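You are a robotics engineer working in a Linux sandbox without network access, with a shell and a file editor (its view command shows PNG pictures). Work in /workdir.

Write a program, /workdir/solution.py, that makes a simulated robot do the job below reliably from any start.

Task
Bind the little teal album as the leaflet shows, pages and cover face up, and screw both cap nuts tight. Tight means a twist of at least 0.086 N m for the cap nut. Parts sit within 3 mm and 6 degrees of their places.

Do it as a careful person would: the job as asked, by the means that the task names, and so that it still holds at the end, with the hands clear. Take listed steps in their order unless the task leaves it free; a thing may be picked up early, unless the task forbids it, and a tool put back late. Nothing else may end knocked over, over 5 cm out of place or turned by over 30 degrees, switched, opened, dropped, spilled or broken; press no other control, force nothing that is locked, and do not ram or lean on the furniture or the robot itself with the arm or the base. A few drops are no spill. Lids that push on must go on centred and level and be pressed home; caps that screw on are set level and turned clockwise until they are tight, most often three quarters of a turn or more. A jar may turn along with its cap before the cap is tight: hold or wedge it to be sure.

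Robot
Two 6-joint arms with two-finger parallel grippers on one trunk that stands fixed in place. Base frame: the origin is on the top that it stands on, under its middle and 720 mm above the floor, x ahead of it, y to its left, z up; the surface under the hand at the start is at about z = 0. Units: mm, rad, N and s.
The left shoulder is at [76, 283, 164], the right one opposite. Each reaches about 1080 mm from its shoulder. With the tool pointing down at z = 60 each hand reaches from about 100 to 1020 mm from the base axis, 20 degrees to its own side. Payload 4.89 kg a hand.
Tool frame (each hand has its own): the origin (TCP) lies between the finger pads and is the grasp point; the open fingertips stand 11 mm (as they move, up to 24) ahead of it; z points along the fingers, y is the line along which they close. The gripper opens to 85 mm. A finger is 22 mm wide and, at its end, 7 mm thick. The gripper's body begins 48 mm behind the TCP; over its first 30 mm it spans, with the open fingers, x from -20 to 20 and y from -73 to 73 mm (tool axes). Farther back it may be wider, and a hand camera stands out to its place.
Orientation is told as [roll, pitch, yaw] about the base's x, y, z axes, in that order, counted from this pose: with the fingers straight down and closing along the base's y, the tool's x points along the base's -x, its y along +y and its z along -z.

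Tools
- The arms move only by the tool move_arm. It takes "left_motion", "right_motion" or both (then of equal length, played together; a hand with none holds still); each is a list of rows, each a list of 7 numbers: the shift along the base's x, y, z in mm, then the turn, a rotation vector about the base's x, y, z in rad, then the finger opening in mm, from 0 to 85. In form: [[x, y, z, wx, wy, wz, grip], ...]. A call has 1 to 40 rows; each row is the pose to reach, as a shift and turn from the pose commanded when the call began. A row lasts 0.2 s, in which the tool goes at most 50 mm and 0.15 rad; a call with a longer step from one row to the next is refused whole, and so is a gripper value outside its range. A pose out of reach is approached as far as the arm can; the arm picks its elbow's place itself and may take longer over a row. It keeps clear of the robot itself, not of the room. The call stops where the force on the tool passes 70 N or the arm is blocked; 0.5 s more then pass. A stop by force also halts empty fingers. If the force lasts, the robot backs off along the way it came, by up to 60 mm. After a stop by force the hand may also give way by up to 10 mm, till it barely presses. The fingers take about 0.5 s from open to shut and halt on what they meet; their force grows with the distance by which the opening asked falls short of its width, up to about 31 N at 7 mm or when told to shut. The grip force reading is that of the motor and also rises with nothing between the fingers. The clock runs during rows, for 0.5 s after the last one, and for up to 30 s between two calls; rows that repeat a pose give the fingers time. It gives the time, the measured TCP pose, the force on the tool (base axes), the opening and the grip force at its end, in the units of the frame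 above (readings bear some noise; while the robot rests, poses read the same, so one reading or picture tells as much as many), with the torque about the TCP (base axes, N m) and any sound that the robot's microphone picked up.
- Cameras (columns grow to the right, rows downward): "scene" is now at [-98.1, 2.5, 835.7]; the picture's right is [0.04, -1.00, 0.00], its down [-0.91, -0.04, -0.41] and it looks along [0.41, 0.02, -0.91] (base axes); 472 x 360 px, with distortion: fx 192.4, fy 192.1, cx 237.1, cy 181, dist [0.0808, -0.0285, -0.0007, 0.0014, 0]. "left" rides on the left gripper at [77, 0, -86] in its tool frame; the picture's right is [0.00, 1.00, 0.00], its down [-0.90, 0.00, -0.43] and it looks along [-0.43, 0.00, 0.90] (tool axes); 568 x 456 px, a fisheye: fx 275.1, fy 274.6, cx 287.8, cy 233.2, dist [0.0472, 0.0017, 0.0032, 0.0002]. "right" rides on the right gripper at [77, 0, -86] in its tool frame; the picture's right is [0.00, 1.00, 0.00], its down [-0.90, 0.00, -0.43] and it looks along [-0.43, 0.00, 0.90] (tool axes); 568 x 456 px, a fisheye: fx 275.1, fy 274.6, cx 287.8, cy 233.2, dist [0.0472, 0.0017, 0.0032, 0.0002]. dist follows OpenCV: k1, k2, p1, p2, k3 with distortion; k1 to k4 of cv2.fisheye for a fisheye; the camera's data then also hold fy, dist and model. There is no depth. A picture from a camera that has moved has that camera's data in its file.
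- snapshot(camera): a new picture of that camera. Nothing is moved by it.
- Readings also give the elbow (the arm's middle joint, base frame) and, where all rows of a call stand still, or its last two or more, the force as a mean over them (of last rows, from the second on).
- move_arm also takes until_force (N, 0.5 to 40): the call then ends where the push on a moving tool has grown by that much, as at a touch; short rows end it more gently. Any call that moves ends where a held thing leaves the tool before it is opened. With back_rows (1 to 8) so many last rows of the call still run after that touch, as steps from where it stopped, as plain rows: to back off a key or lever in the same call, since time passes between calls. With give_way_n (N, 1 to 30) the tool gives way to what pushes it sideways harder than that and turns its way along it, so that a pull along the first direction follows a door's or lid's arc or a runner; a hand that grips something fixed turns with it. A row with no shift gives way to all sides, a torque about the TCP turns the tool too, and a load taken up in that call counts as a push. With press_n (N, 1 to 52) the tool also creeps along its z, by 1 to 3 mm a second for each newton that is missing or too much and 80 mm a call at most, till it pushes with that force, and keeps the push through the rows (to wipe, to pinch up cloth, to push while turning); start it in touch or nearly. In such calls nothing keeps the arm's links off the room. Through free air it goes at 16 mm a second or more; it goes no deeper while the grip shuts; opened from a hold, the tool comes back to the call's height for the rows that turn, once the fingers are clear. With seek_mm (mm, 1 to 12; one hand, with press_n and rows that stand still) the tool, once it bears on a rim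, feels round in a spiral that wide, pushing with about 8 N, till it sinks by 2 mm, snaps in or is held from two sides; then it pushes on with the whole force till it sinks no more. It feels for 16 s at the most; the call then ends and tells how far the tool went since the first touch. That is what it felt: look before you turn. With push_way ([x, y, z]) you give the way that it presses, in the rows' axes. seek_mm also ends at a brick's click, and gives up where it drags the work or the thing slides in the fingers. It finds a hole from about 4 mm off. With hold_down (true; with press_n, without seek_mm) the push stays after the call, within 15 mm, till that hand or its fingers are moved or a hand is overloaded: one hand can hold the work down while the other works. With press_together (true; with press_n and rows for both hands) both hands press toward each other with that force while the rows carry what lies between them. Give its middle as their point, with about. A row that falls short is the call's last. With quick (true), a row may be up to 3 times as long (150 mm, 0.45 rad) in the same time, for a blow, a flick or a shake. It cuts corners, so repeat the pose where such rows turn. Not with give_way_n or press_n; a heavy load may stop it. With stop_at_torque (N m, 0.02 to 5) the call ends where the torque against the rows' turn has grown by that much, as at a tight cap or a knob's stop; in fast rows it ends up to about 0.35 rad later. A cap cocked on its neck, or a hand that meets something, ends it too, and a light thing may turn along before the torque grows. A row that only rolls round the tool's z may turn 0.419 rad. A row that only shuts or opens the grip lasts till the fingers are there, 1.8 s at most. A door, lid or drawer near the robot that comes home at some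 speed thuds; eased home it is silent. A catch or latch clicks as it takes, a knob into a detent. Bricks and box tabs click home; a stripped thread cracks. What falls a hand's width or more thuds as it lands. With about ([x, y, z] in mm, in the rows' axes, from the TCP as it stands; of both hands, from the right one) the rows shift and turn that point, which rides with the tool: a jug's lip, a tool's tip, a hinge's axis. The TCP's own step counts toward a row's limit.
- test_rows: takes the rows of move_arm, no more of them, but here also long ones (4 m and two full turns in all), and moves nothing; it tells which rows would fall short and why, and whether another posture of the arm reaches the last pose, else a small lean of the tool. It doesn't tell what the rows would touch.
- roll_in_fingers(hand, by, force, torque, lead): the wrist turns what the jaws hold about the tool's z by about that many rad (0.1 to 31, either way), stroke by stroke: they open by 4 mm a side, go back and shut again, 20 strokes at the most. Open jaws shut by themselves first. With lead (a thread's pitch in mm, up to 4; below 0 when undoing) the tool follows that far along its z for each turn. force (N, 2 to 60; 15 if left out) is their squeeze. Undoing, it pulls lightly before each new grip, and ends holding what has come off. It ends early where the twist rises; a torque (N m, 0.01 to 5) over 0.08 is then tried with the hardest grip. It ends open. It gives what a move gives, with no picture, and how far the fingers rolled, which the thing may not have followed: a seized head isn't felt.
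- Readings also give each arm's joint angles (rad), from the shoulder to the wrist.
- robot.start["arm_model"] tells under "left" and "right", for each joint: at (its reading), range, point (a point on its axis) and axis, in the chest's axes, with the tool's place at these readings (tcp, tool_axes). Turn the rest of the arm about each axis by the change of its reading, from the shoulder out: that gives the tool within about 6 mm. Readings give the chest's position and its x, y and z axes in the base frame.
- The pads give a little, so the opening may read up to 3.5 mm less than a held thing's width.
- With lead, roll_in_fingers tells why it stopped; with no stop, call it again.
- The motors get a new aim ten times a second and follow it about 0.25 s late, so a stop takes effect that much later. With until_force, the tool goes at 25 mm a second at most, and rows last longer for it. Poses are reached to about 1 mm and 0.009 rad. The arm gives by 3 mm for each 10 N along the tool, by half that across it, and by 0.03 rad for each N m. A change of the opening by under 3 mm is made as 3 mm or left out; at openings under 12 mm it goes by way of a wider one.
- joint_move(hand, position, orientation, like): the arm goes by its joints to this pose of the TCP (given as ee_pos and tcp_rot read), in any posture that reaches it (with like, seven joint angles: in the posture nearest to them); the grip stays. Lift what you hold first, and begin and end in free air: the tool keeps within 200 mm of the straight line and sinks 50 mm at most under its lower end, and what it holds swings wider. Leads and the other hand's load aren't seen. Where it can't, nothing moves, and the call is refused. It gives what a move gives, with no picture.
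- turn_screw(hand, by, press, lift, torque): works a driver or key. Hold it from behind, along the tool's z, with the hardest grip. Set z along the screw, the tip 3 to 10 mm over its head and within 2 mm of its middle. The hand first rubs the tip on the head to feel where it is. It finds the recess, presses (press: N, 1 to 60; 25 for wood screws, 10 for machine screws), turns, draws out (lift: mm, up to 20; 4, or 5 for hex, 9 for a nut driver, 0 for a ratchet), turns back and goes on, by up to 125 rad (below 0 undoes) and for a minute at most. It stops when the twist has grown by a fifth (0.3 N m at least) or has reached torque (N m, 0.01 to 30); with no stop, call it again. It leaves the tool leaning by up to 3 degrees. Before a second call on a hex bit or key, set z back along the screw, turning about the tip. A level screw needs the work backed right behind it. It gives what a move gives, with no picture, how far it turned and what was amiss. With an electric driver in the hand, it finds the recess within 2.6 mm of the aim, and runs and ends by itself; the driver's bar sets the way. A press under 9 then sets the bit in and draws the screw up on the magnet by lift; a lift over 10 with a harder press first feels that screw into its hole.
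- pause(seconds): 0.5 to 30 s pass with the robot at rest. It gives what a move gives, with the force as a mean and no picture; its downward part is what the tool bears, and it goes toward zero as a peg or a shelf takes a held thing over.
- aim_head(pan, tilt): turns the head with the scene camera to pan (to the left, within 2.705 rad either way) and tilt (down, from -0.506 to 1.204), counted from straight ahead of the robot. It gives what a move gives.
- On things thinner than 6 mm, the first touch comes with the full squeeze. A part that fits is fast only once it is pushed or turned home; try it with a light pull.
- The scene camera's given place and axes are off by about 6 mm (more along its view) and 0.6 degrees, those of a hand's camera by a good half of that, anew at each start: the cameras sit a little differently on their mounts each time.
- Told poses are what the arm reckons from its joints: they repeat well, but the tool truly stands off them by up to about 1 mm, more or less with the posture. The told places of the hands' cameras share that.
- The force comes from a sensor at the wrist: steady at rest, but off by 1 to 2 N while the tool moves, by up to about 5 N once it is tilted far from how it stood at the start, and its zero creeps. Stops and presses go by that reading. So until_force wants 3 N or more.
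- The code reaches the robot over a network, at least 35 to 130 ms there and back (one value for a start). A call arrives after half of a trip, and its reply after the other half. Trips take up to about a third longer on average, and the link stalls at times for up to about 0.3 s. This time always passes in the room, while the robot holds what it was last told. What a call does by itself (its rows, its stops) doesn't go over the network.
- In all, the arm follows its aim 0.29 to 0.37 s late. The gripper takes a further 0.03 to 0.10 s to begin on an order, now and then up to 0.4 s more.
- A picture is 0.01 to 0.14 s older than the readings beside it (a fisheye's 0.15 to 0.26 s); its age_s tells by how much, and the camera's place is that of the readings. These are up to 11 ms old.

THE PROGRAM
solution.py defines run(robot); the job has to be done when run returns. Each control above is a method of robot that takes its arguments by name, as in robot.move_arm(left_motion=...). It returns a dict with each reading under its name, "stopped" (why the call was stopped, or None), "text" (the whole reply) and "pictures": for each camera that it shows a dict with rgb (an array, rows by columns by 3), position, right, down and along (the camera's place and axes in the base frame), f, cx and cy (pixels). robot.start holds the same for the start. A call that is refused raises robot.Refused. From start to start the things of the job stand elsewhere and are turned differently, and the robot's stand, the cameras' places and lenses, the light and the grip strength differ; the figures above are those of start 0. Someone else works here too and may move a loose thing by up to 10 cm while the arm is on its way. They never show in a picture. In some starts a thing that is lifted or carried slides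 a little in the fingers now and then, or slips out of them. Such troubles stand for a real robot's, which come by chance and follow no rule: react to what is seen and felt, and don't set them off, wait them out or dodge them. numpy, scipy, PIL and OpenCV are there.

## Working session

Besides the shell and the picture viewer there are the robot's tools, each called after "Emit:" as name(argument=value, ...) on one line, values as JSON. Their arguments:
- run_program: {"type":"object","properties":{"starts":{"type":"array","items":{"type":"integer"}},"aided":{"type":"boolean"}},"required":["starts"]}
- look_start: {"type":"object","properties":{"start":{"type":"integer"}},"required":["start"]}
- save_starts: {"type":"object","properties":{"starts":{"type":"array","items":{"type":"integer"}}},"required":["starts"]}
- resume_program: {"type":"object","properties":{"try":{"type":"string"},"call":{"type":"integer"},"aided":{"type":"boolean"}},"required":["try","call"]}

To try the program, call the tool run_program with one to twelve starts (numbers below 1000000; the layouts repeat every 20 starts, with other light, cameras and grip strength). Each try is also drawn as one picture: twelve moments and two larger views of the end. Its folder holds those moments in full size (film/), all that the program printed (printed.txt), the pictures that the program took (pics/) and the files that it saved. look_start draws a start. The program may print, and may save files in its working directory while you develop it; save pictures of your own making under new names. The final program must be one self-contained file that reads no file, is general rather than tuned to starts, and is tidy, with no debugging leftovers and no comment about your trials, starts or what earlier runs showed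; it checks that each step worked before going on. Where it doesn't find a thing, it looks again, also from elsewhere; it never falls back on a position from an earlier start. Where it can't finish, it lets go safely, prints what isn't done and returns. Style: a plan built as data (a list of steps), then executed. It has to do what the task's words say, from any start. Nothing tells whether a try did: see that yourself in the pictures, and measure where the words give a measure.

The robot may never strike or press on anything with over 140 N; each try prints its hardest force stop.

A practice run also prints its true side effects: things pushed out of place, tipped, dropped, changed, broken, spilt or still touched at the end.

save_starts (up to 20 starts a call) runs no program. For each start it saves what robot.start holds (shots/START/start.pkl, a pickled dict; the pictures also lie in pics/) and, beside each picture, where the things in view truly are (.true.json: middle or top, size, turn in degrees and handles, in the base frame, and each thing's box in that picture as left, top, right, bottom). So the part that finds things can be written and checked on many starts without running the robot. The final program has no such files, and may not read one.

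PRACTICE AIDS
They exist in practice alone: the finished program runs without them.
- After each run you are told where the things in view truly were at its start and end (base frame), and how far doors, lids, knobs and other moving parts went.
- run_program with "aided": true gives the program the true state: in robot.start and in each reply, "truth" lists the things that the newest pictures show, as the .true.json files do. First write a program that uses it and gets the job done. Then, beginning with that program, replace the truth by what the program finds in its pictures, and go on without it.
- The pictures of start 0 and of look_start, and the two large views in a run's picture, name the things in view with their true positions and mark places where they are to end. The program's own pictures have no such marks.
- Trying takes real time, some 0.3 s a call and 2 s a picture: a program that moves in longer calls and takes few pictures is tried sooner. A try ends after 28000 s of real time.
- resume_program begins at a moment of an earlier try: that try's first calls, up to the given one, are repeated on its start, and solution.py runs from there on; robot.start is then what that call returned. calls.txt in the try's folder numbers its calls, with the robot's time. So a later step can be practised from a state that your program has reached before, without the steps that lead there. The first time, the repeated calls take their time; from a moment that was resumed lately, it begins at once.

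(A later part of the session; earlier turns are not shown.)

```bash
cd /workdir && cat src/50_bench.py
```

```text
# ---------------------------------------------------------------- the bench

SURE, PLAUSIBLE = 0.48, 0.33
CLEAR_HEIGHT = 46.0
DROOP = 16.0    # room left under a carried leaf, which may tip in the fingers


class Bench:
    """What is known of the table: the board, the leaflet, the album and the loose parts."""

    def __init__(self, board, leaflet, wanted):
        self.board, self.wanted = board, Counter(wanted)
        self.jig = board @ frame((0, JIG_Y, BACK.thickness))
        self.bound, self.loose = [], []
        self.height = self.crest = 0.0    # of the stack's top face and of its photos, over the back cover
        self.floors = [Box.spanning(board, (-900, 900), (-900, 900), (-50, -BOARD.thickness)),
                       Part(BOARD, board).box()]
        self.rests = [Box.spanning(board @ frame((x, y, 0)), (-REST_WIDTH / 2, REST_WIDTH / 2),
                                   (-length / 2, length / 2), (0, REST_HEIGHT)) for x, y, length in RESTS]
        self.leaflet = Box.spanning(leaflet @ frame(axes=turn((-LEAFLET_LEAN, 0, 0))),
                                    (-LEAFLET_LENGTH / 2, LEAFLET_LENGTH / 2), (0, LEAFLET_DEPTH), (0, LEAFLET_HEIGHT))

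    def obstacles(self, without=()):
        """Boxes round all that stands or lies on the board."""
        album = [Box.spanning(self.jig, (-75, 75), (-36.5, 36.5), (-BACK.thickness, 0.3)),
                 Box.spanning(self.jig, (-67, 67), (-28.5, 28.5), (-BACK.thickness, self.crest))]
        album += [Box.spanning(self.jig @ frame((x, POST_Y, 0)), (-2.5, 2.5), (-2.5, 2.5), (0, POST_HEIGHT))
                  for x in (-HOLE_X, HOLE_X)]
        return self.rests + album + [part.box() for part in self.bound + self.loose if part not in without]

    def bind(self, part):
        self.bound.append(part)
        self.wanted[part.kind] -= 1
        if part.kind is not NUT:
            self.height += part.kind.thickness
            self.crest = max(self.crest, self.height + part.kind.relief)

    def follow(self, motion):
        """Move the board and all that is on it."""
        self.board, self.jig = motion @ self.board, motion @ self.jig
        for thing in self.floors + self.rests + self.bound + self.loose:
            thing.pose = motion @ thing.pose

    def lying(self, kind):
        return [part for part in self.loose if part.kind is kind]

    def refresh(self, views):
        """Drop the loose parts that these views show to be gone, and add the missing ones."""
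        for part in list(self.loose):
            points = part.box().corners()
            showing = [view for view in nearest_views(part.pose, views)
                       if view.sees(points, [self.leaflet]).mean() > 0.7 and view.facing(part.pose) > 0.45
                       and np.linalg.norm(view.camera[:2, 3] - part.middle[:2]) < 0.9 * view.camera[2, 3]]
            if showing and not self.on_posts(part):
                now = measured(part.kind, part.pose, showing)
                if now.score < PLAUSIBLE:
                    note("gone", part.kind.name, desc(part.pose), round(now.score, 2))  #DEV
                    self.loose.remove(part)
                elif apart(now, part) > 3:
                    note("shifted", part.kind.name, desc(part.pose), "to", desc(now.pose), round(now.score, 2))  #DEV
                    part.pose = now.pose
        for kind, count in self.wanted.items():
            if len(self.lying(kind)) < count:
                for part in find(kind, views, [other.box().widened(2.0) for other in self.bound if other.kind is NUT]):
                    known = any(other.kind is kind and same_place(other, part) for other in self.loose) \
                        or any(other.kind is kind and apart(other, part) < 3.5 for other in self.bound)
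                    if part.score > SURE and not known and len(self.lying(kind)) < count:
                        note("found", kind.name, desc(part.pose), round(part.score, 2))  #DEV
                        self.loose.append(part)

    def lying_on(self, part):
        """The loose parts that would be lifted along with this one."""
        above = []
        for other in self.loose:
            x, y, z = placed(inverse(part.pose), other.underside()).T
            over = (np.abs(x) < part.kind.length / 2) & (np.abs(y) < part.kind.width / 2)
            if other is not part and over.any() and np.median(z[over]) > -0.5 * part.kind.thickness - 0.5:
                above.append(other)
        return above

    def on_album(self):
        return self.lying_on(Part(BACK, self.jig))

    def on_posts(self, part):
        """Whether a leaf has both posts in its holes, or a nut has one in its thread."""
        if part.kind is NUT:
            x, y, z = placed(inverse(self.jig), part.middle)
            return np.hypot(abs(x) - HOLE_X, y - POST_Y) < 3.5 and z < POST_HEIGHT + NUT.thickness - 1
        x, y, z = placed(inverse(self.jig), part.holes()).T
        return np.hypot(np.abs(x) - HOLE_X, y - POST_Y).max() < 3.5 and z.max() < POST_HEIGHT + 1

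    def free_posts(self):
        capped = [np.sign(placed(inverse(self.jig), part.middle)[0]) for part in self.bound if part.kind is NUT]
        return [side * HOLE_X for side in (-1, 1) if side not in capped]

    def settled(self, part, views):
        """The part measured anew as lying flat on the board or the table, if it does."""
        kind, underside = part.kind, part.underside()
        floor = 5 + part.middle[2] - min(box.entry(part.middle + 5 * UP, -UP) for box in self.floors)
        if abs(underside[:, 2].mean() - floor) > 1.3 or np.abs(underside[:, 2] - floor).max() > 2.6:
            return part
        flat = measured(kind, level((*part.middle[:2], floor + kind.thickness), heading_of(part.pose)), views, (3, 2, 2), LYING)
        return flat if flat.score > 0.9 * part.score else part

    def stands_level(self, nut):
        """Whether a nut stands squarely on the board or the table, leaning on nothing."""
        foot = nut.middle + UP * (1.5 - NUT.thickness)
        drop = np.min([box.entry(foot + 1.5 * ring(12), -UP) for box in self.floors], 0)
        return np.abs(drop - 1.5).max() < 1.3 \
            and all(box.distance(foot + 7.5 * ring(12)).min() > 0.2 for box in self.floors + self.obstacles([nut]))

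    def allows(self, hand, tool, opening=None, spare=0.0):
        """Whether the hand can stand at this pose, clear of the leaflet."""
        return hand.reaches(tool, spare) and self.leaflet.distance(hand.hull(tool, opening)).min() > 4 + spare

    def routes(self, hand, goal):
        """Lists of poses that lead to the goal, over what lies on the table and round the leaflet."""
        height = CLEAR_HEIGHT + DROOP * bool(hand.load and hand.load.kind is not NUT)
        start, end = (shifted(pose, UP * max(0.0, height - hand.hull(pose)[:, 2].min())) for pose in (hand.aim, goal))
        ways = [[]]
        for x, y in (end[:2, 3], start[:2, 3], self.jig[:2, 3], (self.jig[0, 3] + 30, 200 * hand.side),
                     (330, 330 * hand.side), (330, 60 * hand.side)):
            spot = (x, y, max(start[2, 3], end[2, 3]))
            ways.append([frame(spot, start[:3, :3]), frame(spot, end[:3, :3])])
        for way in ways:
            if all(self.allows(hand, pose, spare=-2.5) for pose in hand.path([start, *way, end], 20.0)[2:]):
                yield [start, *way, end, goal]

    def free_places(self, hand, kind, near):
        """Poses at which a part could lie flat on the board with room for the fingers, nearest first."""
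        obstacles = self.obstacles()
        along, across = (26, 26) if kind is NUT else (kind.length / 2 + 6, kind.width / 2 + 16)
        patch = grid(np.linspace(-along, along, 21), np.linspace(-across, across, 13), [2 - kind.thickness])
        spots = placed(self.board, grid(np.arange(-400, 401, 20), np.arange(-90, 91, 15), [kind.thickness]))
        for spot in sorted(spots, key=lambda spot: np.linalg.norm(spot[:2] - near[:2, 3])):
            for heading in heading_of(self.board) + np.arange(4) * np.pi / 2:
                points = placed(level(spot, heading), patch)
                if hand.fold(frame(spot, FINGERS_DOWN)) > FOLD_NEAREST + 12 \
                        and self.floors[1].distance(points - 3 * UP).max() < 3 \
                        and all(box.distance(points).min() > 3 and np.isinf(box.entry(points, UP)).all()
                                for box in obstacles if box.distance(spot) < 110):
                    yield level(spot, heading)


def apart(first, second):
    """How far two poses of a part lie apart, at its middle or at its ends."""
    reach = 0 if first.kind is NUT else first.kind.length / 2
    ends = [placed(part.pose, grid((-reach, reach), [0], [0])) for part in (first, second)]
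    return min(np.linalg.norm(ends[0] - other, axis=1).max() for other in (ends[1], ends[1][::-1]))


# ---------------------------------------------------------------- choosing a grasp

OVERHANG = 2.5
MOST_OVERHANG = 8.0


@dataclass
class Grasp:
    """The tool's pose for shutting the fingers across a part, and their opening before."""
    tool: np.ndarray
    opening: float
    grounded: bool    # the fingertips have to go down to the floor
    cost: float

    def approach(self):
        """The poses before, at and after the grasp."""
        return advanced(self.tool, -60), self.tool, shifted(self.tool, UP * 35)


def overhang(kind, held):
    """How far the fingers reach below a part that has this pose in the tool frame."""
    return -placed(inverse(held), finger_points(kind.width))[:, 2].min() - kind.thickness


def on_edge(part):
    """Whether a strip leans so steeply that the fingers will take it by its faces."""
    return part.kind is SPACER and abs(part.pose[2, 1]) > 0.48


def stances(part):
    """Ways to set the fingers across a part: their axes, the offset along it, and a cost."""
    if part.kind is NUT:
        for yaw, pitch, offset in grid(np.arange(24) * np.pi / 12, np.arange(-4, 5) * 0.15, (0, -3.5, 3.5, -7, 7)):
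            yield tool_pose((0, 0, 0), yaw, (0, pitch, 0))[:3, :3], offset, \
                2 * abs(pitch) + 0.08 * abs(offset) + bool(pitch or offset)
        return
    roll = np.arctan2(part.pose[2, 1], part.pose[2, 2])
    askew = [roll] if on_edge(part) else [0.0] if abs(roll) < 0.03 else roll * np.array([0, 0.35, 0.7, 1])
    for flip, off_roll, pitch, offset in grid((0, np.pi), askew, (0, -0.16, 0.16, -0.26, 0.26, -0.36, 0.36, -0.48, 0.48),
                                              (0, -8, 8, -16, 16, -25, 25, -35, 35, -46, 46, -56, 56)):
        axes = part.pose[:3, :3] @ turn((-off_roll, 0, 0)) @ turn((0, pitch, 0)) @ turn(UP * flip) @ FINGERS_DOWN
        yield axes, offset, 2.5 * abs(pitch) + 2 * abs(off_roll) + 0.012 * abs(offset) + (abs(offset) > 40)


def grasp_at(part, axes, offset, opening, floors, obstacles):
    """The grasp with the fingers sunk as deep round the part as is useful and possible."""
    kind, tip = part.kind, tip_reach(part.kind.width)
    along = axes[:, 0] if kind is NUT else part.pose[:3, 0]
    tool = advanced(frame(placed(part.pose, (0, 0, -kind.thickness / 2)) + offset * along, axes), -tip)
    pitch, roll = np.abs(axes[:, 2] @ part.pose[:3, :2])
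    useful = 3.0 if kind is NUT else kind.width / 2 * roll - FINGER_WIDTH / 4 * pitch + kind.thickness / 2 + OVERHANG
    sweep = [finger_points(width) for width in (kind.width, opening)]
    starts = placed(advanced(tool, -100), np.vstack([*sweep, BODY_POINTS]))
    to_floor, to_obstacle = (min((box.entry(starts, axes[:, 2]).min() for box in boxes), default=np.inf) - 100
                             for boxes in (floors, obstacles))
    grounded = kind is not NUT and to_floor < min(useful - 0.5, to_obstacle - 1.2)
    tool = advanced(tool, to_floor if grounded else min(useful, to_floor - 0.6, to_obstacle - 0.8))
    held = inverse(tool) @ part.pose
    if kind is NUT:
        bite, enough = tip - placed(held, (0, 0, -NUT_DOME))[2], 5.4
    elif on_edge(part):
        bite, enough = tip - placed(held, (offset, 0, 0))[2], 4.0
    else:
        rims = [placed(held, grid(offset + np.linspace(-20, 20, 41), [side * kind.width / 2], [0])) for side in (-1, 1)]
        bite = min(tip - rim[np.abs(rim[:, 0]) < FINGER_WIDTH / 2, 2].min(initial=np.inf) for rim in rims)
        # The pads' straight ends ride up a thin edge; their corners do not.
        bite, enough = bite - 1.5 * (pitch < 0.11), 3.0
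    if bite < 0.42 * enough:
        return None
    cost = 2.5 * max(0.0, 1 - bite / enough) + 0.3 * grounded + 0.3 * (opening < kind.width + 7) \
        + 0.03 * (useful - min(useful, to_obstacle))
    return Grasp(tool, opening, grounded, cost + (overhang(kind, held) > MOST_OVERHANG - 1))


def grasps(bench, hand, part, without=()):
    """The feasible grasps, best first."""
    floors, near, found = [bench.floors[0], bench.floors[1].widened(1.0)], [], []
    for box in bench.obstacles([part, *without]):
        if box.half[:2].min() > 20 and np.isfinite(box.entry(part.middle + 3 * UP, -UP)):
            floors.append(box.widened(1.0))
        elif box.distance(part.middle) < 130:
            near.append(box)
    for axes, offset, cost in sorted(stances(part), key=lambda stance: stance[2]):
        while found and found[0].cost <= cost:
            yield found.pop(0)
        for spare, margin in ((8.0, 3.0), (8.0, 1.5), (4.5, 1.0)):
            grasp = grasp_at(part, axes, offset, part.kind.width + spare, floors, [box.widened(margin) for box in near])
            if grasp and all(bench.allows(hand, advanced(grasp.tool, -back), grasp.opening, 1.0) for back in (0, 60)):
                grasp.cost += cost + 0.1 * (3 - margin) + 0.04 * abs(hand.wrist_angle(grasp.tool)[0]) \
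                    + 0.15 * (not bench.allows(hand, grasp.tool, grasp.opening, 7.0))
                found = sorted(found + [grasp], key=lambda grasp: grasp.cost)
    yield from found


def best_grasp(bench, hand, part, without=()):
    return next(grasps(bench, hand, part, without), None)


def swing(spot, yaw, first, last):
    """Poses that pitch the tool about its fingertips, with a nut's room under them at this spot."""
    return [advanced(tool_pose(spot + UP * 15, yaw, (0, pitch, 0)), -tip_reach(NUT.width))
            for pitch in np.linspace(first, last, int(abs(last - first) / 0.12) + 2)]


# ---------------------------------------------------------------- pushing a part clear

def rim_spots(part):
    """Spots on the part's upper rim, each with the level direction into the part and a cost."""
    kind = part.kind
    if kind is NUT:
        return [(placed(part.pose, -way * kind.width / 2 - UP * NUT_DOME), part.pose[:3, :3] @ way, 0) for way in ring(12)]
    ends = [((side * kind.length / 2, y, 0), -side * part.pose[:3, 0], abs(y))
            for side in (-1, 1) for y in ((0,) if kind is SPACER else (0, -17, 17))]
    edges = [((x, side * kind.width / 2, 0), -side * part.pose[:3, 1], abs(x) / 3) for side in (-1, 1) for x in (0, -52, 52)]
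    # Pushed up or down its slope, a steep leaf could turn on its face.
    return [(placed(part.pose, spot), unit(way * (1, 1, 0)), cost) for spot, way, cost in ends + edges
            if kind is SPACER or abs(way[2]) < 0.3]


def pushes(bench, hand, part, tried):
    """Ways to push a part to where it can be grasped: the pose of the shut fingers beside it, and
    their shift. Short pushes come first, and those unlike the ones already tried."""
    kind = part.kind
    boxes = bench.floors + [box.widened(1.5) for box in bench.obstacles([part]) if box.distance(part.middle) < 260]

    def swept(points, shift):
        return points + np.linspace(0, 1, 30)[:, None, None] * shift

    def helps(shift):
        """Whether the part can slide that far and then be grasped well."""
        sole = part.underside() + 1.5 * UP
        flat = Part(kind, level((*(part.middle + shift)[:2], bench.board[2, 3] + kind.thickness), heading_of(part.pose)))
        lies_flat = all(box.distance(flat.underside() + UP).min() > 0 for box in boxes)
        grasp = all(box.distance(swept(sole, shift)).min() > min(0, box.distance(sole).min()) - 1 for box in boxes) \
            and best_grasp(bench, hand, flat if lies_flat else Part(kind, shifted(part.pose, shift)), [part])
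        return grasp and grasp.cost < 1.7

    def fingers_for(spot, shift):
        way = unit(shift)
        for pitch, turned in itertools.product((0, 0.35, -0.35), np.arange(4) * np.pi / 2):
            tool = tool_pose((0, 0, 0), np.arctan2(way[1], way[0]) + turned, (0, pitch, 0))
            points = hand.hull(tool, 0.0)
            tip = points[points[:, 2].argmin(), 2]
            low = points[points[:, 2] < tip + 16]
            tool = shifted(tool, spot + UP * (60 - tip) - low.mean(0) * (1, 1, 0) - way * (np.ptp(low @ way) / 2 + 4))
            room = min(box.entry(swept(hand.hull(tool, 0.0), shift), -UP).min() for box in boxes)
            tool = shifted(tool, -UP * min(room - 0.3, 60 + kind.thickness + 2))
            if room > 61.2 and all(bench.allows(hand, shifted(tool, share * shift), 0.0, 3.0) for share in (0, 0.5, 1)):
                yield tool, shift

    options = [(distance + cost + 70 * sum(unit(old) @ way > 0.7 for old in tried), spot, (distance + 8) * way)
               for spot, way, cost in rim_spots(part) for distance in (20, 45, 75, 105)]
    options.sort(key=lambda option: option[0])
    for wary in (True, False):
        for _, spot, shift in options:
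            if next(fingers_for(spot, shift), None) and (not wary or helps(shift - 8 * unit(shift))):
                yield from fingers_for(spot, shift)
```

```bash
cd /workdir && sed -n 1,300p src/60_job.py
```

```text
# ---------------------------------------------------------------- the job

HIGH = 330.0
# Rounds of places (x, y to the hand's own side, z, yaw) from which to look over the table.
LOOKOUTS = [
    [(335, 390, 225, 0.0), (335, 220, 225, 0.0), (335, 50, 225, 0.0)],
    [(320, 470, 190, 1.2), (300, 300, 190, 2.2), (280, 140, 190, 2.2), (260, 0, 190, 0.6)],
    [(380, 560, 300, 0.0), (370, 330, 300, -0.8), (350, 110, 300, -0.8)],
]
SQUEEZE = 5.0
NUT_GRIP = 15.2    # the TCP over a held nut's top
TIGHT = 0.086      # N m
# The torques asked in successive rolls: the later ones are for pads that slip before they reach the first.
TORQUES = [1.6 * TIGHT] * 5 + [1.45 * TIGHT, 1.3 * TIGHT, 1.2 * TIGHT]
TRIES = 16
TAKING_PITCH = -0.62


def held_squarely(nut):
    """Whether a nut sits upright in the middle of the pads; its pose is in the tool frame."""
    return tilt_of(nut.pose) < 0.05 and abs(nut.middle[0]) < 2.5 and abs(nut.middle[2] - NUT_GRIP) < 2.5


class Job:
    def __init__(self, robot, wanted):
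        self.robot, self.wanted = robot, wanted
        self.hands = [Hand(robot, "left"), Hand(robot, "right")]
        self.bench = self.busy = None
        self.pushed = []    # the shifts by which parts were pushed since the last good grip

    # ------------------------------------------------------------ moving about

    def use(self, hand):
        """Only one hand at a time is over the board; the other waits at its own side."""
        if self.busy not in (None, hand):
            self.park(self.busy)
        self.busy = hand
        return hand

    def hand_for(self, spot):
        if self.busy and abs(spot[1]) < 60:
            return self.busy
        return self.hands[0 if spot[1] > 0 else 1]

    def park(self, hand):
        rest = tool_pose((400, 400 * hand.side, HIGH), 0)
        if self.bench and hand.aim[2, 3] < 200:
            self.travel(hand, rest)
        else:
            hand.move(at_height(hand.aim, HIGH), rest)
        self.busy = None

    def route(self, hand, goal, *onward):
        """A way to the goal, and on from there, that the arm can follow; None if there is none."""
        return next((way for way in self.bench.routes(hand, goal) if hand.can_follow([*way, *onward])), None)

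    def travel(self, hand, goal, *onward, grip=None):
        way = self.route(hand, goal, *onward)
        if way is None:
            raise Mishap(f"the {hand.name} hand finds no clear way")
        hand.move(*way, grip=grip, step=30.0 if hand.load else 45.0)

    def look_at(self, hand, spot, yaw, height=85.0):
        """A view of the spot from the nearest place over it that the hand can take."""
        shifts = sorted(grid(np.arange(-125, 126, 25), np.arange(-125, 126, 25), [height]), key=np.linalg.norm)
        for shift, turned in itertools.product(shifts, (0, np.pi)):
            pose = tool_pose(spot + shift, yaw + turned)
            way = self.bench.allows(hand, pose, 85.0, 4.0) and self.route(hand, pose)
            if way:
                hand.move(*way, grip=85.0, step=45.0)
                return hand.look()
        raise Mishap(f"the {hand.name} hand cannot get over a part")

    def look_round(self, hand, lookouts):
        self.use(hand)
        views = []
        for x, y, z, yaw in lookouts:
            pose = tool_pose((x, y * hand.side, z), yaw * hand.side)
            if self.bench is None:
                hand.move(at_height(pose, max(z, hand.aim[2, 3])), pose)
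            elif self.bench.allows(hand, pose, 85.0, 4.0):
                self.travel(hand, pose, grip=85.0)
            views.append(hand.look())
        return views

    # ------------------------------------------------------------ the survey

    def survey(self):
        """Find the album, calibrate both cameras on it, then find all the rest."""
        for hand in self.hands:
            self.park(hand)
            hand.outlook = hand.look()
        views = []
        for lookouts in LOOKOUTS:
            for hand in self.hands:
                views += self.look_round(hand, lookouts)
                hand.eye.learn_grey([view for view in views if view.eye is hand.eye])
            covers = [cover for cover in find(BACK, views) if cover.score > 0.65]
            if covers:
                break
        else:
            raise Mishap("the back cover is not to be seen")
        guess = level((*covers[0].middle[:2], BOARD.thickness + BACK.thickness), heading_of(covers[0].pose))
        for hand in self.hands[::-1]:
            self.calibrate(self.use(hand), guess, [view for view in views if view.eye is hand.eye])
        board = fit_outline(BOARD, self.busy.jig @ frame((0, -JIG_Y, -BACK.thickness)), views, freedom=LYING).pose
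        leaflet = find_leaflet(board, views)
        note("board", desc(board), "leaflet", leaflet is not None and desc(leaflet))  #DEV
        if leaflet is None:
            raise Mishap("the leaflet is not to be seen")
        self.bench = Bench(board, leaflet, self.wanted)
        self.bench.refresh(views)

    def calibrate(self, hand, guess, far_views):
        """Measure the back cover and the camera's true mounting together, from both ends and by touch."""
        views, heading = [], heading_of(guess)
        for height, turned, ahead in ((130, np.pi, 40), (52, np.pi, 10), (130, 0, 40), (52, 0, 10)):
            pose = tool_pose(guess[:3, 3] + UP * height, heading + turned) @ frame((-ahead, 0, 0))
            hand.move(at_height(pose, max(pose[2, 3], hand.aim[2, 3])), pose, grip=85.0)
            views.append(hand.look())
        hand.reconcile()
        fit = fit_outline(BACK, guess, views, (20, 14, 9, 6, 4), (10, 10, 1, FIXED, FIXED, 0.1), eye=hand.eye)
        if fit.support < 0.55:
            raise Mishap(f"the {hand.name} camera does not make out the back cover")
        over = tool_pose(placed(fit.pose, (0, -8, tip_reach(14))), heading)
        hand.move(shifted(over, UP * 30), shifted(over, UP * 6), grip=14.0)
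        touched = hand.feel(shifted(over, UP * -5))
        top = hand.pose[2, 3] - tip_reach(hand.opening)
        hand.move(shifted(over, UP * 50))
        if not touched or abs(top - fit.pose[2, 3]) > 3:
            raise Mishap("the back cover is not felt where it is seen")
        fit = fit_outline(BACK, at_height(fit.pose, top), views + far_views, (4, 3, 2, 2), LYING, eye=hand.eye)
        hand.jig = fit_outline(BACK, fit.pose, views, (2, 2), LYING).pose
        note("jig", hand.name, desc(hand.jig), round(fit.support, 2), hand.eye.error[:3, 3])  #DEV

    def board_motion(self, hands):
        """How the board has moved, as these waiting hands see it; also gives their new views."""
        before = fit_outline(BOARD, self.bench.board, [hand.outlook for hand in hands], freedom=LYING)
        views = [hand.look() for hand in hands]
        after = fit_outline(BOARD, before.pose, views, (80, 60, 40, 25, 14, 8, 5, 3, 2), ADRIFT)
        note("board watch", [hand.name for hand in hands], desc(inverse(before.pose) @ after.pose), round(before.support, 2), round(after.support, 2), after.sides[:4])  #DEV
        return (after.pose @ inverse(before.pose) if after.support > 0.6 * before.support else None), views

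    def board_stays(self):
        """Whether the board lies where it did; if not, it is measured anew from both ends."""
        busy, jig = self.busy, self.bench.jig
        motion, _ = self.board_motion([hand for hand in self.hands if hand is not busy])
        if motion is not None and np.linalg.norm((motion @ jig - jig)[:3, 3]) < 3.5:
            return True
        self.withdraw()
        self.busy = busy
        motion, views = self.board_motion(self.hands)
        if motion is None:
            raise Mishap("the board is not clearly seen")
        self.bench.follow(motion)
        for hand, view in zip(self.hands, views):
            hand.jig, hand.outlook, hand.unsure = motion @ hand.jig, view, True
        return False

    def find_posts(self, hand):
        """Correct the back cover's pose by both posts, as seen from either end of the album."""
        tips = placed(hand.jig, grid((-HOLE_X, HOLE_X), [POST_Y], [POST_HEIGHT]))
        views = [self.look_at(hand, tips.mean(0), heading_of(hand.jig) + turned, 45) for turned in (0, np.pi)]
        fits = [fit_outline(POST, frame(tip), views, (9, 6, 4, 3, 2, 2), LYING) for tip in tips]
        first, second = (fit.pose[:3, 3] for fit in fits)
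        note("posts", hand.name, first - tips[0], second - tips[1], [round(fit.support, 2) for fit in fits])  #DEV
        if min(fit.support for fit in fits) > 0.45 and abs(np.linalg.norm(second - first) - 2 * HOLE_X) < 3.0:
            spine = level((first + second) / 2, np.arctan2(*(second - first)[1::-1]))
            hand.jig, hand.unsure = spine @ frame((0, -POST_Y, -POST_HEIGHT)), False

    def carry_to_album(self, hand, place):
        """Bring the held part to this pose in the back cover's frame, wherever that is by then."""
        self.travel(hand, hand.jig @ place @ inverse(hand.load.pose))
        if not self.board_stays():
            self.travel(hand, hand.jig @ place @ inverse(hand.load.pose))
        self.check_load(hand)

    # ------------------------------------------------------------ picking up and laying down

    def locate(self, kind):
        """The loose part of that kind to deal with first; looks round if any is missing."""
        bench = self.bench
        for lookouts in LOOKOUTS:
            for hand in sorted(self.hands, key=lambda hand: hand is not self.busy):
                if len(bench.lying(kind)) < bench.wanted[kind]:
                    bench.refresh(self.look_round(hand, lookouts))
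        if not bench.lying(kind):
            raise Mishap(f"no {kind.name} is to be seen")
        for part in bench.on_album():
            if part.kind is kind:
                return part
            self.lay_down(self.take(part))

        def trouble(part):
            grasp = best_grasp(bench, self.hand_for(part.middle), part)
            return 5 * len(bench.lying_on(part)) + (grasp.cost if grasp else 20) + part.failures
        return min(bench.lying(kind), key=trouble)

    def inspect(self, hand, part):
        """Measure the part from close by: narrow parts from the side too."""
        grasp = best_grasp(self.bench, hand, part)
        yaw = yaw_and_lean(grasp.tool)[0] if grasp else heading_of(part.pose)
        views, side = [], np.copysign(np.pi / 2, -part.pose[:3, 2] @ turn(UP * yaw)[:, 1])
        for turned in (side, 0) if part.kind.width < 30 else (0,):
            views.append(self.look_at(hand, part.middle, yaw + turned))
            self.bench.refresh(views[-1:])
            if part not in self.bench.loose:
                raise Mishap(f"the {part.kind.name} is no longer where it was")
        now = self.bench.settled(measured(part.kind, part.pose, views, (6, 4, 3, 2, 2)), views)
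        note("inspect", part.kind.name, desc(now.pose), round(now.score, 2))  #DEV
        if now.score < PLAUSIBLE:
            self.bench.loose.remove(part)
            raise Mishap(f"the {part.kind.name} is not clearly seen")
        part.pose = now.pose
        return views

    def take(self, part, aside=()):
        """Pick the part up, first setting aside what is in the way. Gives the hand."""
        bench = self.bench
        hand = self.use(self.hand_for(part.middle))
        views = self.inspect(hand, part)
        grasp = self.choose_grasp(hand, part)
        others = [other for other in bench.loose if other is not part and other not in aside]
        in_the_way = [other for other in bench.lying_on(part) if other in others]
        if not grasp:
            in_the_way += [other for other in others
                           if other.box().distance(part.middle) < 100 and best_grasp(bench, hand, part, [other])
                           and not best_grasp(bench, hand, part)]
        if in_the_way:
            note("in the way", in_the_way[0].kind.name)  #DEV
            self.lay_down(self.take(in_the_way[0], (*aside, part)), away_from=part)
            return self.take(part, (*aside, in_the_way[0]))
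        awkward = not grasp or part.failures % 4 == 3 or (grasp.cost > 3.3 and not on_edge(part) and len(self.pushed) < 2)
        if awkward and not bench.on_posts(part) and self.push_clear(hand, part):
            raise Mishap(f"the {part.kind.name} had to be pushed clear first")
        if not grasp:
            raise Mishap(f"there is no room to grasp the {part.kind.name}")
        note("grasp", desc(grasp.tool), "open", grasp.opening, "grounded", grasp.grounded, "cost", round(grasp.cost, 2))  #DEV
        self.travel(hand, *grasp.approach(), grip=grasp.opening)
        hand.move(advanced(grasp.tool, -28))
        view = hand.look()
        now = measured(part.kind, part.pose, [view], (5, 3, 2))
        note("last look", desc(now.pose), round(now.score, 2))  #DEV
        if now.score < PLAUSIBLE or apart(now, part) > 4:
            bench.refresh([view])
            raise Mishap(f"the {part.kind.name} has moved")
        pose = bench.settled(measured(part.kind, part.pose, views + [view], (3, 2)), views + [view]).pose
        grasp.tool, part.pose = pose @ inverse(part.pose) @ grasp.tool, pose
        part.failures += 1
        self.grip(hand, part, grasp)
        return hand

    def choose_grasp(self, hand, part):
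        """The best grasp that the arm can reach; after failures, another one."""
        options = itertools.islice(grasps(self.bench, hand, part), 120)
        reachable = (grasp for grasp in options if self.route(hand, *grasp.approach()))
        return [None, *itertools.islice(reachable, 1 + 3 * (part.failures % 4))][-1]

    def push_clear(self, hand, part):
        """Push a part that cannot be grasped to a better place; False if there is no way to."""
        for tool, shift in itertools.islice(pushes(self.bench, hand, part, self.pushed), 120):
            way = [shifted(tool, offset) for offset in (UP * 35, -UP, shift, shift + UP * 35)]
            if self.route(hand, *way):
                note("push", part.kind.name, desc(tool), "by", shift)  #DEV
                self.travel(hand, *way, grip=0.0)
                hand.feel(shifted(tool, UP * 4), step=4.0) or hand.feel(shifted(tool, -UP))
                hand.feel(shifted(hand.aim, shift), force=5.0, step=4.0)
                hand.move(shifted(hand.aim, -3 * unit(shift)), shifted(hand.aim, UP * 35 - 3 * unit(shift)), step=8.0)
                self.pushed.append(shift)
                self.bench.loose.remove(part)
                self.bench.refresh([self.look_at(hand, part.middle + shift / 2, yaw_and_lean(tool)[0], 120)])
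                return True
        return False

    def grip(self, hand, part, grasp):
        """Lower the fingers round the part, shut them, lift, and see how it sits in them."""
        kind = part.kind
        swing = tip_reach(kind.width) - tip_reach(grasp.opening)
        touched = hand.feel(advanced(grasp.tool, -4), step=2.5) \
            or hand.feel(advanced(grasp.tool, swing + 2.5 if grasp.grounded else 0), step=0.8)
        short = placed(inverse(hand.pose), grasp.tool[:3, 3])[2]
        if touched and short > 2.0:
            raise Mishap(f"the fingers met something above the {kind.name}")
        if touched and swing > 0.8:
            hand.move(advanced(hand.aim, 0.4 - swing))
        hand.set_grip(0.0 if on_edge(part) else kind.width - SQUEEZE)
        held = inverse(hand.pose) @ (level(part.middle, yaw_and_lean(hand.pose)[0]) if kind is NUT else part.pose)
        hand.load = Part(kind, shifted(held, (0, -held[1, 3], 0)))
        note("gripped", "opening", hand.opening, "force", hand.reading("finger_force"), hand.reading("force"), "short", round(short, 2))  #DEV
        if not hand.holding or hand.opening > kind.width + 2:
            hand.load = None
            raise Mishap(f"the fingers did not take hold of the {kind.name}")
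        self.bench.loose.remove(part)
        self.pushed.clear()
        hand.load.failures = part.failures
        hand.move(shifted(hand.aim, UP * 30), step=6.0)
        self.check_load(hand)

    def check_load(self, hand):
        """Measure the held part in the fingers. Gives its pose in the base frame."""
```

```bash
cd /workdir && sed -n 301,600p src/60_job.py
```

```text
        load = hand.load
        if not hand.holding:
            raise Mishap(f"the {load.kind.name} slipped out of the fingers")
        view = hand.look()
        best = in_fingers(Part(load.kind, view.tool @ load.pose), view)
        load.score = best.score
        note("in hand", desc(inverse(view.tool @ frame(axes=FINGERS_DOWN)) @ best.pose), round(best.score, 2), "was", desc(frame(axes=FINGERS_DOWN) @ load.pose), "opening", hand.opening)  #DEV
        if best.score > PLAUSIBLE:
            load.pose = inverse(view.tool) @ best.pose
        return view.tool @ load.pose

    def lay_down(self, hand, away_from=None):
        """Lay the held part flat on a free place of the board."""
        bench, load = self.bench, hand.load
        roll = np.arctan2(-load.pose[1, 2], -load.pose[2, 2]) if load.kind is SPACER else 0.0
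        upright = hand.opening < 8 or abs(roll) > 0.6
        held = frame(load.pose[:3, 3], turn((0.6, 0, 0)) @ FINGERS_DOWN) if upright else load.pose
        for place in bench.free_places(hand, load.kind, hand.aim):
            tool = place @ inverse(held)
            tool = shifted(tool, UP * (bench.board[2, 3] - hand.hull(tool)[:, 2].min()))
            if bench.allows(hand, tool, spare=4.0) and (away_from is None or away_from.box().distance(place[:3, 3]) > 50) \
                    and self.route(hand, shifted(tool, UP * 30), tool):
                break
        else:
            raise Mishap(f"there is no free place for the {load.kind.name}")
        note("lay down", load.kind.name, desc(place), "on edge", upright)  #DEV
        self.travel(hand, shifted(tool, UP * 30), tool)
        if not hand.feel(shifted(tool, UP * 6), force=4.0, step=3.0):
            hand.feel(shifted(tool, UP * -3))
        if upright:
            hand.move(shifted(hand.aim, UP * 5))
        self.let_go(hand, 14.0)
        bench.loose.append(Part(load.kind, place, failures=max(0, load.failures - 1)))

    def let_go(self, hand, spare):
        hand.set_grip(hand.load.kind.width + spare)
        hand.load = None
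        hand.move(advanced(hand.aim, -22), step=8.0)

    def tidy_hand(self):
        """After a mishap: free the hand, and look for anything that it has lost."""
        hand, bench = self.busy, self.bench
        if bench is None or hand is None:
            return
        spot, yaw = at_height(hand.aim, PLAN_HEIGHT)[:3, 3], yaw_and_lean(hand.aim)[0]
        if not hand.holding and hand.hull(hand.aim)[:, 2].min() < CLEAR_HEIGHT - 5:
            hand.set_grip(min(85.0, hand.opening + 6))
            hand.move(advanced(hand.aim, -25), step=8.0)
        self.board_stays()
        if hand.holding:
            self.lay_down(hand)
        elif hand.load:
            kind, hand.load = hand.load.kind, None
            if np.linalg.norm(spot - bench.jig[:3, 3]) < 110:
                found = [self.nut_on_post(hand, x) for x in bench.free_posts()] if kind is NUT \
                    else [self.leaf_on_posts(hand, kind)]
                bench.loose += filter(None, found)
            bench.refresh([self.look_at(hand, spot, yaw, 150)])

    # ------------------------------------------------------------ threading the leaves

    def seat(self, hand, kind):
        """Where the next leaf belongs."""
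        return hand.jig @ frame((0, POST_Y - kind.hole_y, self.bench.height + kind.thickness))

    def thread(self, kind):
        """Put the next leaf over both posts."""
        part = self.locate(kind)
        hand = self.use(self.hand_for(part.middle))
        if hand.unsure:
            self.find_posts(hand)
        if self.bench.on_posts(part) and part.failures != 1:
            self.bench.loose.remove(part)
        else:
            hand = self.take(part)
            load = hand.load
            if load.score < PLAUSIBLE or overhang(kind, load.pose) > MOST_OVERHANG or tilt_of(load.pose) > 0.6 \
                    or hand.opening < kind.width - 5 or abs(load.middle[0]) > 42:
                raise Mishap(f"the {kind.name} sits askew in the fingers")
            self.lower_onto_posts(hand)
            self.let_go(hand, 8.0)
        self.press_home(hand, kind)

    def lower_onto_posts(self, hand):
        load = hand.load
        seats = [self.seat(hand, load.kind) @ frame(axes=turn(UP * angle))
                 for angle in ((0, np.pi) if load.kind is SPACER else (0,))]
        seat = min(seats, key=lambda seat: abs(hand.wrist_angle(seat @ inverse(load.pose))[0]))
        tips = hand.jig[2, 3] + POST_HEIGHT
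        over = at_height(inverse(hand.jig) @ seat, POST_HEIGHT + load.kind.thickness + 2.5)
        self.carry_to_album(hand, shifted(over, UP * (DROOP + 12)))
        for dx, dy in ((0, 0), (0, 0), (0.7, 0), (-0.7, 0), (0, 0.7), (0, -0.7)):
            self.line_up(hand, hand.jig @ over @ frame((dx, dy, 0)))
            if overhang(load.kind, load.pose) > MOST_OVERHANG + 1:
                raise Mishap(f"the {load.kind.name} has slid in the fingers")
            floor = hand.jig[2, 3] + self.bench.crest + 0.8
            hand.feel(shifted(hand.aim, UP * (floor - hand.hull(hand.pose)[:, 2].min())))
            part = Part(load.kind, self.check_load(hand))
            note("lowered", desc(part.pose), "holes", placed(inverse(hand.jig), part.holes()).ravel())  #DEV
            if load.score > PLAUSIBLE and part.holes()[:, 2].max() - load.kind.thickness < tips - 2.5:
                return
            hand.move(shifted(hand.aim, UP * (tips + 8 - part.box().corners()[:, 2].min())), step=6.0)
        hand.unsure = True
        raise Mishap(f"the {load.kind.name} does not go over the posts")

    def line_up(self, hand, goal):
        """Bring the held part to this pose, as the camera sees it."""
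        load, nudge = hand.load, np.zeros(3)
        for _ in range(5):
            tool = shifted(goal @ inverse(load.pose), nudge)
            hand.move(shifted(tool, UP * 4), tool, step=4.0)
            before, part = load.pose, Part(load.kind, self.check_load(hand))
            if load.score < PLAUSIBLE:
                raise Mishap(f"the {load.kind.name} is not clearly seen in the fingers")
            wanted = Part(load.kind, goal)
            misses = (wanted.middle - part.middle)[None] if load.kind is NUT else wanted.holes() - part.holes()
            note("line up", misses.ravel(), "nudge", nudge)  #DEV
            if np.linalg.norm(misses[:, :2], axis=1).max() < 0.5 and np.abs(misses[:, 2]).max() < 1.5:
                return
            if np.linalg.norm(before[:3, 3] - load.pose[:3, 3]) < 0.8:
                nudge += 0.6 * np.clip(misses.mean(0), -1, 1) * (1, 1, 0)

    def leaf_on_posts(self, hand, kind):
        """The next leaf as it lies or hangs on the posts; None if it is not there."""
        seat = self.seat(hand, kind)
        view = self.look_at(hand, seat[:3, 3], 0.0, 55)
        part = measured(kind, seat, [view], (3, 2, 2), THREADED)
        for rise, pitch in ((5, 0), (4, 0.06), (4, -0.06), (10, 0), (8, 0.12), (8, -0.12), (15, 0)):
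            if part.score < 0.7:
                hanging = measured(kind, seat @ frame((0, 0, rise), turn((0, pitch, 0))), [view], (6, 4, 3, 2), THREADED)
                part = hanging if hanging.score > part.score + 0.1 else part
        note("on posts?", desc(part.pose), round(part.score, 2), "rise", placed(inverse(seat), part.holes())[:, 2])  #DEV
        return part if part.score > SURE and self.bench.on_posts(part) and part.middle[2] > seat[2, 3] - 2 else None

    def press_home(self, hand, kind):
        """See that the leaf lies down on the stack; while it hangs on the posts, press and rub it."""
        seat = self.seat(hand, kind)
        for _ in range(4):
            part = self.leaf_on_posts(hand, kind)
            if part is None:
                self.bench.refresh([self.look_at(hand, seat[:3, 3], np.pi / 2, 120)])
                raise Mishap(f"the {kind.name} did not stay on the posts")
            rise = placed(inverse(seat), part.holes())[:, 2]
            if np.abs(rise).max() < 1.3:
                return self.bench.bind(part)
            press = tool_pose(placed(seat, (0, kind.hole_y, tip_reach(0))), heading_of(seat))
            self.travel(hand, shifted(press, UP * (rise.max() + 4)), grip=0.0)
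            hand.feel(shifted(press, UP * -3), force=6.0)
            if abs(hand.pose[2, 3] - press[2, 3]) < 1.0:
                return self.bench.bind(Part(kind, seat))
            hand.wipe(*2 * ring(8), *1.2 * ring(8), np.zeros(3))
        part.failures = 1
        self.bench.loose.append(part)
        raise Mishap(f"the {kind.name} does not lie down on the stack")

    # ------------------------------------------------------------ the cap nuts

    def screw(self):
        """Set a cap nut on a free post, unless one stands there already, and turn it tight."""
        bench = self.bench
        nut = next((nut for nut in bench.lying(NUT) if bench.on_posts(nut)), None)
        if nut:
            hand = self.use(self.busy or self.hand_for(nut.middle))
        else:
            nut = self.locate(NUT)
            hand = self.take(nut)
            if not held_squarely(hand.load) or not bench.stands_level(nut):
                raise Mishap("the cap nut had to be stood level first")
            nut = self.set_on_post(hand, np.array([bench.free_posts()[0], POST_Y, POST_HEIGHT]))
        self.tighten(hand, nut)

    def quarter_turn(self, hand, spot, yaw, release):
        """Tip the nut between the open fingers forward, about the line along which they close."""
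        pitch = yaw_and_lean(hand.aim)[1][1]
        for last, opening in ((TAKING_PITCH, NUT.width - SQUEEZE), (release, NUT.width + 8)):
            hand.move(*swing(spot, yaw, pitch, last))
            hand.feel(shifted(hand.aim, UP * -11))
            hand.set_grip(opening)
            note("quarter", hand.opening, hand.reading("finger_force"))  #DEV
            pitch = last

    def set_on_post(self, hand, place):
        """Lower the held nut till the post is inside it. Gives the nut as it stands there."""
        tip = placed(hand.jig, place)
        axes = hand.upright_over(tip)[:3, :3] @ hand.load.pose[:3, :3]
        self.carry_to_album(hand, inverse(hand.jig) @ frame(tip + UP * (NUT.thickness + 26), axes))
        post = fit_outline(POST, hand.jig @ frame(place), [hand.look()], (8, 5, 3, 2, 2), LYING)
        note("post", post.pose[:3, 3] - tip, round(post.support, 2))  #DEV
        tip = post.pose[:3, 3] if post.support > 0.6 else placed(hand.jig, place)
        over = frame(tip + UP * (NUT.thickness + 2.0), axes)
        for dx, dy in ((0, 0), (0, 0), (1.2, 0), (-1.2, 0), (0, 1.2), (0, -1.2)):
            self.line_up(hand, shifted(over, (dx, dy, 0)))
            if not held_squarely(hand.load):
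                raise Mishap("the cap nut has slid in the fingers")
            # The thread's catching may be felt before the nut is right down, so feel twice.
            lowest = shifted(hand.aim, UP * -9)
            touched = all(hand.feel(lowest, force=4.0, step=0.7) for _ in range(2))
            nut = Part(NUT, self.check_load(hand))
            foot = min(nut.middle[2], hand.pose[2, 3] - NUT_GRIP) - NUT.thickness
            note("nut bottom over tip", nut.middle[2] - NUT.thickness - tip[2], foot - tip[2], (nut.middle - over[:3, 3])[:2])  #DEV
            if touched and foot < tip[2] - 1.7:
                self.bench.loose.append(nut)
                return nut
            hand.move(shifted(hand.aim, UP * 4), step=4.0)
        raise Mishap("the cap nut does not go over the post")

    def nut_on_post(self, hand, post_x):
        """The nut that stands or sits on that post; None if there is none."""
        tip = placed(hand.jig, (post_x, POST_Y, POST_HEIGHT))
        views = [self.look_at(hand, tip, yaw, 50) for yaw in (np.pi / 2, 0.0)]
        tops = (hand.jig[2, 3] + self.bench.height + NUT.thickness, tip[2] + NUT.thickness - 3.5)
        nut = max((measured(NUT, frame((*tip[:2], top)), views) for top in tops), key=lambda nut: nut.score)
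        note("nut", desc(nut.pose), round(nut.score, 2), "over its seat", round(nut.middle[2] - tops[0], 2))  #DEV
        return nut if nut.score > PLAUSIBLE and self.bench.on_posts(nut) else None

    def tighten(self, hand, nut):
        """Turn the nut down the post till it has twice withstood the torque; then see that it is down."""
        post_x = np.copysign(HOLE_X, placed(inverse(hand.jig), nut.middle)[0])
        post = hand.jig @ frame((post_x, POST_Y, self.bench.height))
        seated, withstood = post[2, 3] + NUT.thickness, 0
        if hand.load and abs(hand.load.middle[0]) > 1.2:
            hand.set_grip(NUT.width + 8)
            hand.load = None
        for torque in TORQUES:
            if not hand.load:
                tool = hand.upright_over(at_height(post, nut.middle[2] + NUT_GRIP)[:3, 3])
                if np.linalg.norm((hand.aim - tool)[:3, 3]) > 8:
                    self.travel(hand, shifted(tool, UP * 20), grip=NUT.width + 8)
                hand.settle(tool)
            angle, borne = hand.roll(6.0 if withstood else 14.0, torque)
            nut.pose = at_height(nut.pose, max(seated, nut.middle[2] - THREAD_PITCH * angle / (2 * np.pi)))
            withstood += borne > 1.15 * TIGHT
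            if withstood > 1 and borne > 1.15 * TIGHT:
                break
        hand.move(advanced(hand.aim, -22), step=8.0)
        seen = self.nut_on_post(hand, post_x)
        if seen is None:
            self.bench.loose.remove(nut)
            raise Mishap("the cap nut did not stay on its post")
        nut.pose = seen.pose
        if withstood < 2 or seen.middle[2] > seated + 3.0:
            raise Mishap("the cap nut does not come tight")
        self.bench.loose.remove(nut)
        self.bench.bind(seen)

    def withdraw(self):
        if self.busy:
            self.park(self.busy)

    def persist(self, step, arguments):
        """Carry out a step, beginning it anew after a mishap. Gives None, or the last mishap."""
        for attempt in range(TRIES):
            try:
                if attempt:
                    self.tidy_hand()
                return step(self, *arguments)
            except (Mishap, self.robot.Refused) as mishap:
                note("MISHAP", mishap)  #DEV
                reason = str(mishap)
        return reason


LEAVES = [YELLOW, SPACER, PINK, SPACER, CREAM, FRONT]

PLAN = [
    ("find the album and its parts", Job.survey, ()),
    *[(f"thread the {kind.name} onto the posts", Job.thread, (kind,)) for kind in LEAVES],
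    ("screw the first cap nut tight", Job.screw, ()),
    ("screw the second cap nut tight", Job.screw, ()),
    ("take the hands away", Job.withdraw, ()),
]


def run(robot):
    job = Job(robot, LEAVES + [NUT, NUT])
    for index, (name, step, arguments) in enumerate(PLAN):
        note("=====", name)  #DEV
        reason = job.persist(step, arguments)
        if reason:
            job.persist(Job.tidy_hand, ())
            job.persist(Job.withdraw, ())
            print(f"Stopped: {reason}. Not done:", "; ".join(name for name, _, _ in PLAN[index:-1]))
            return
    print("The album is bound.")
```

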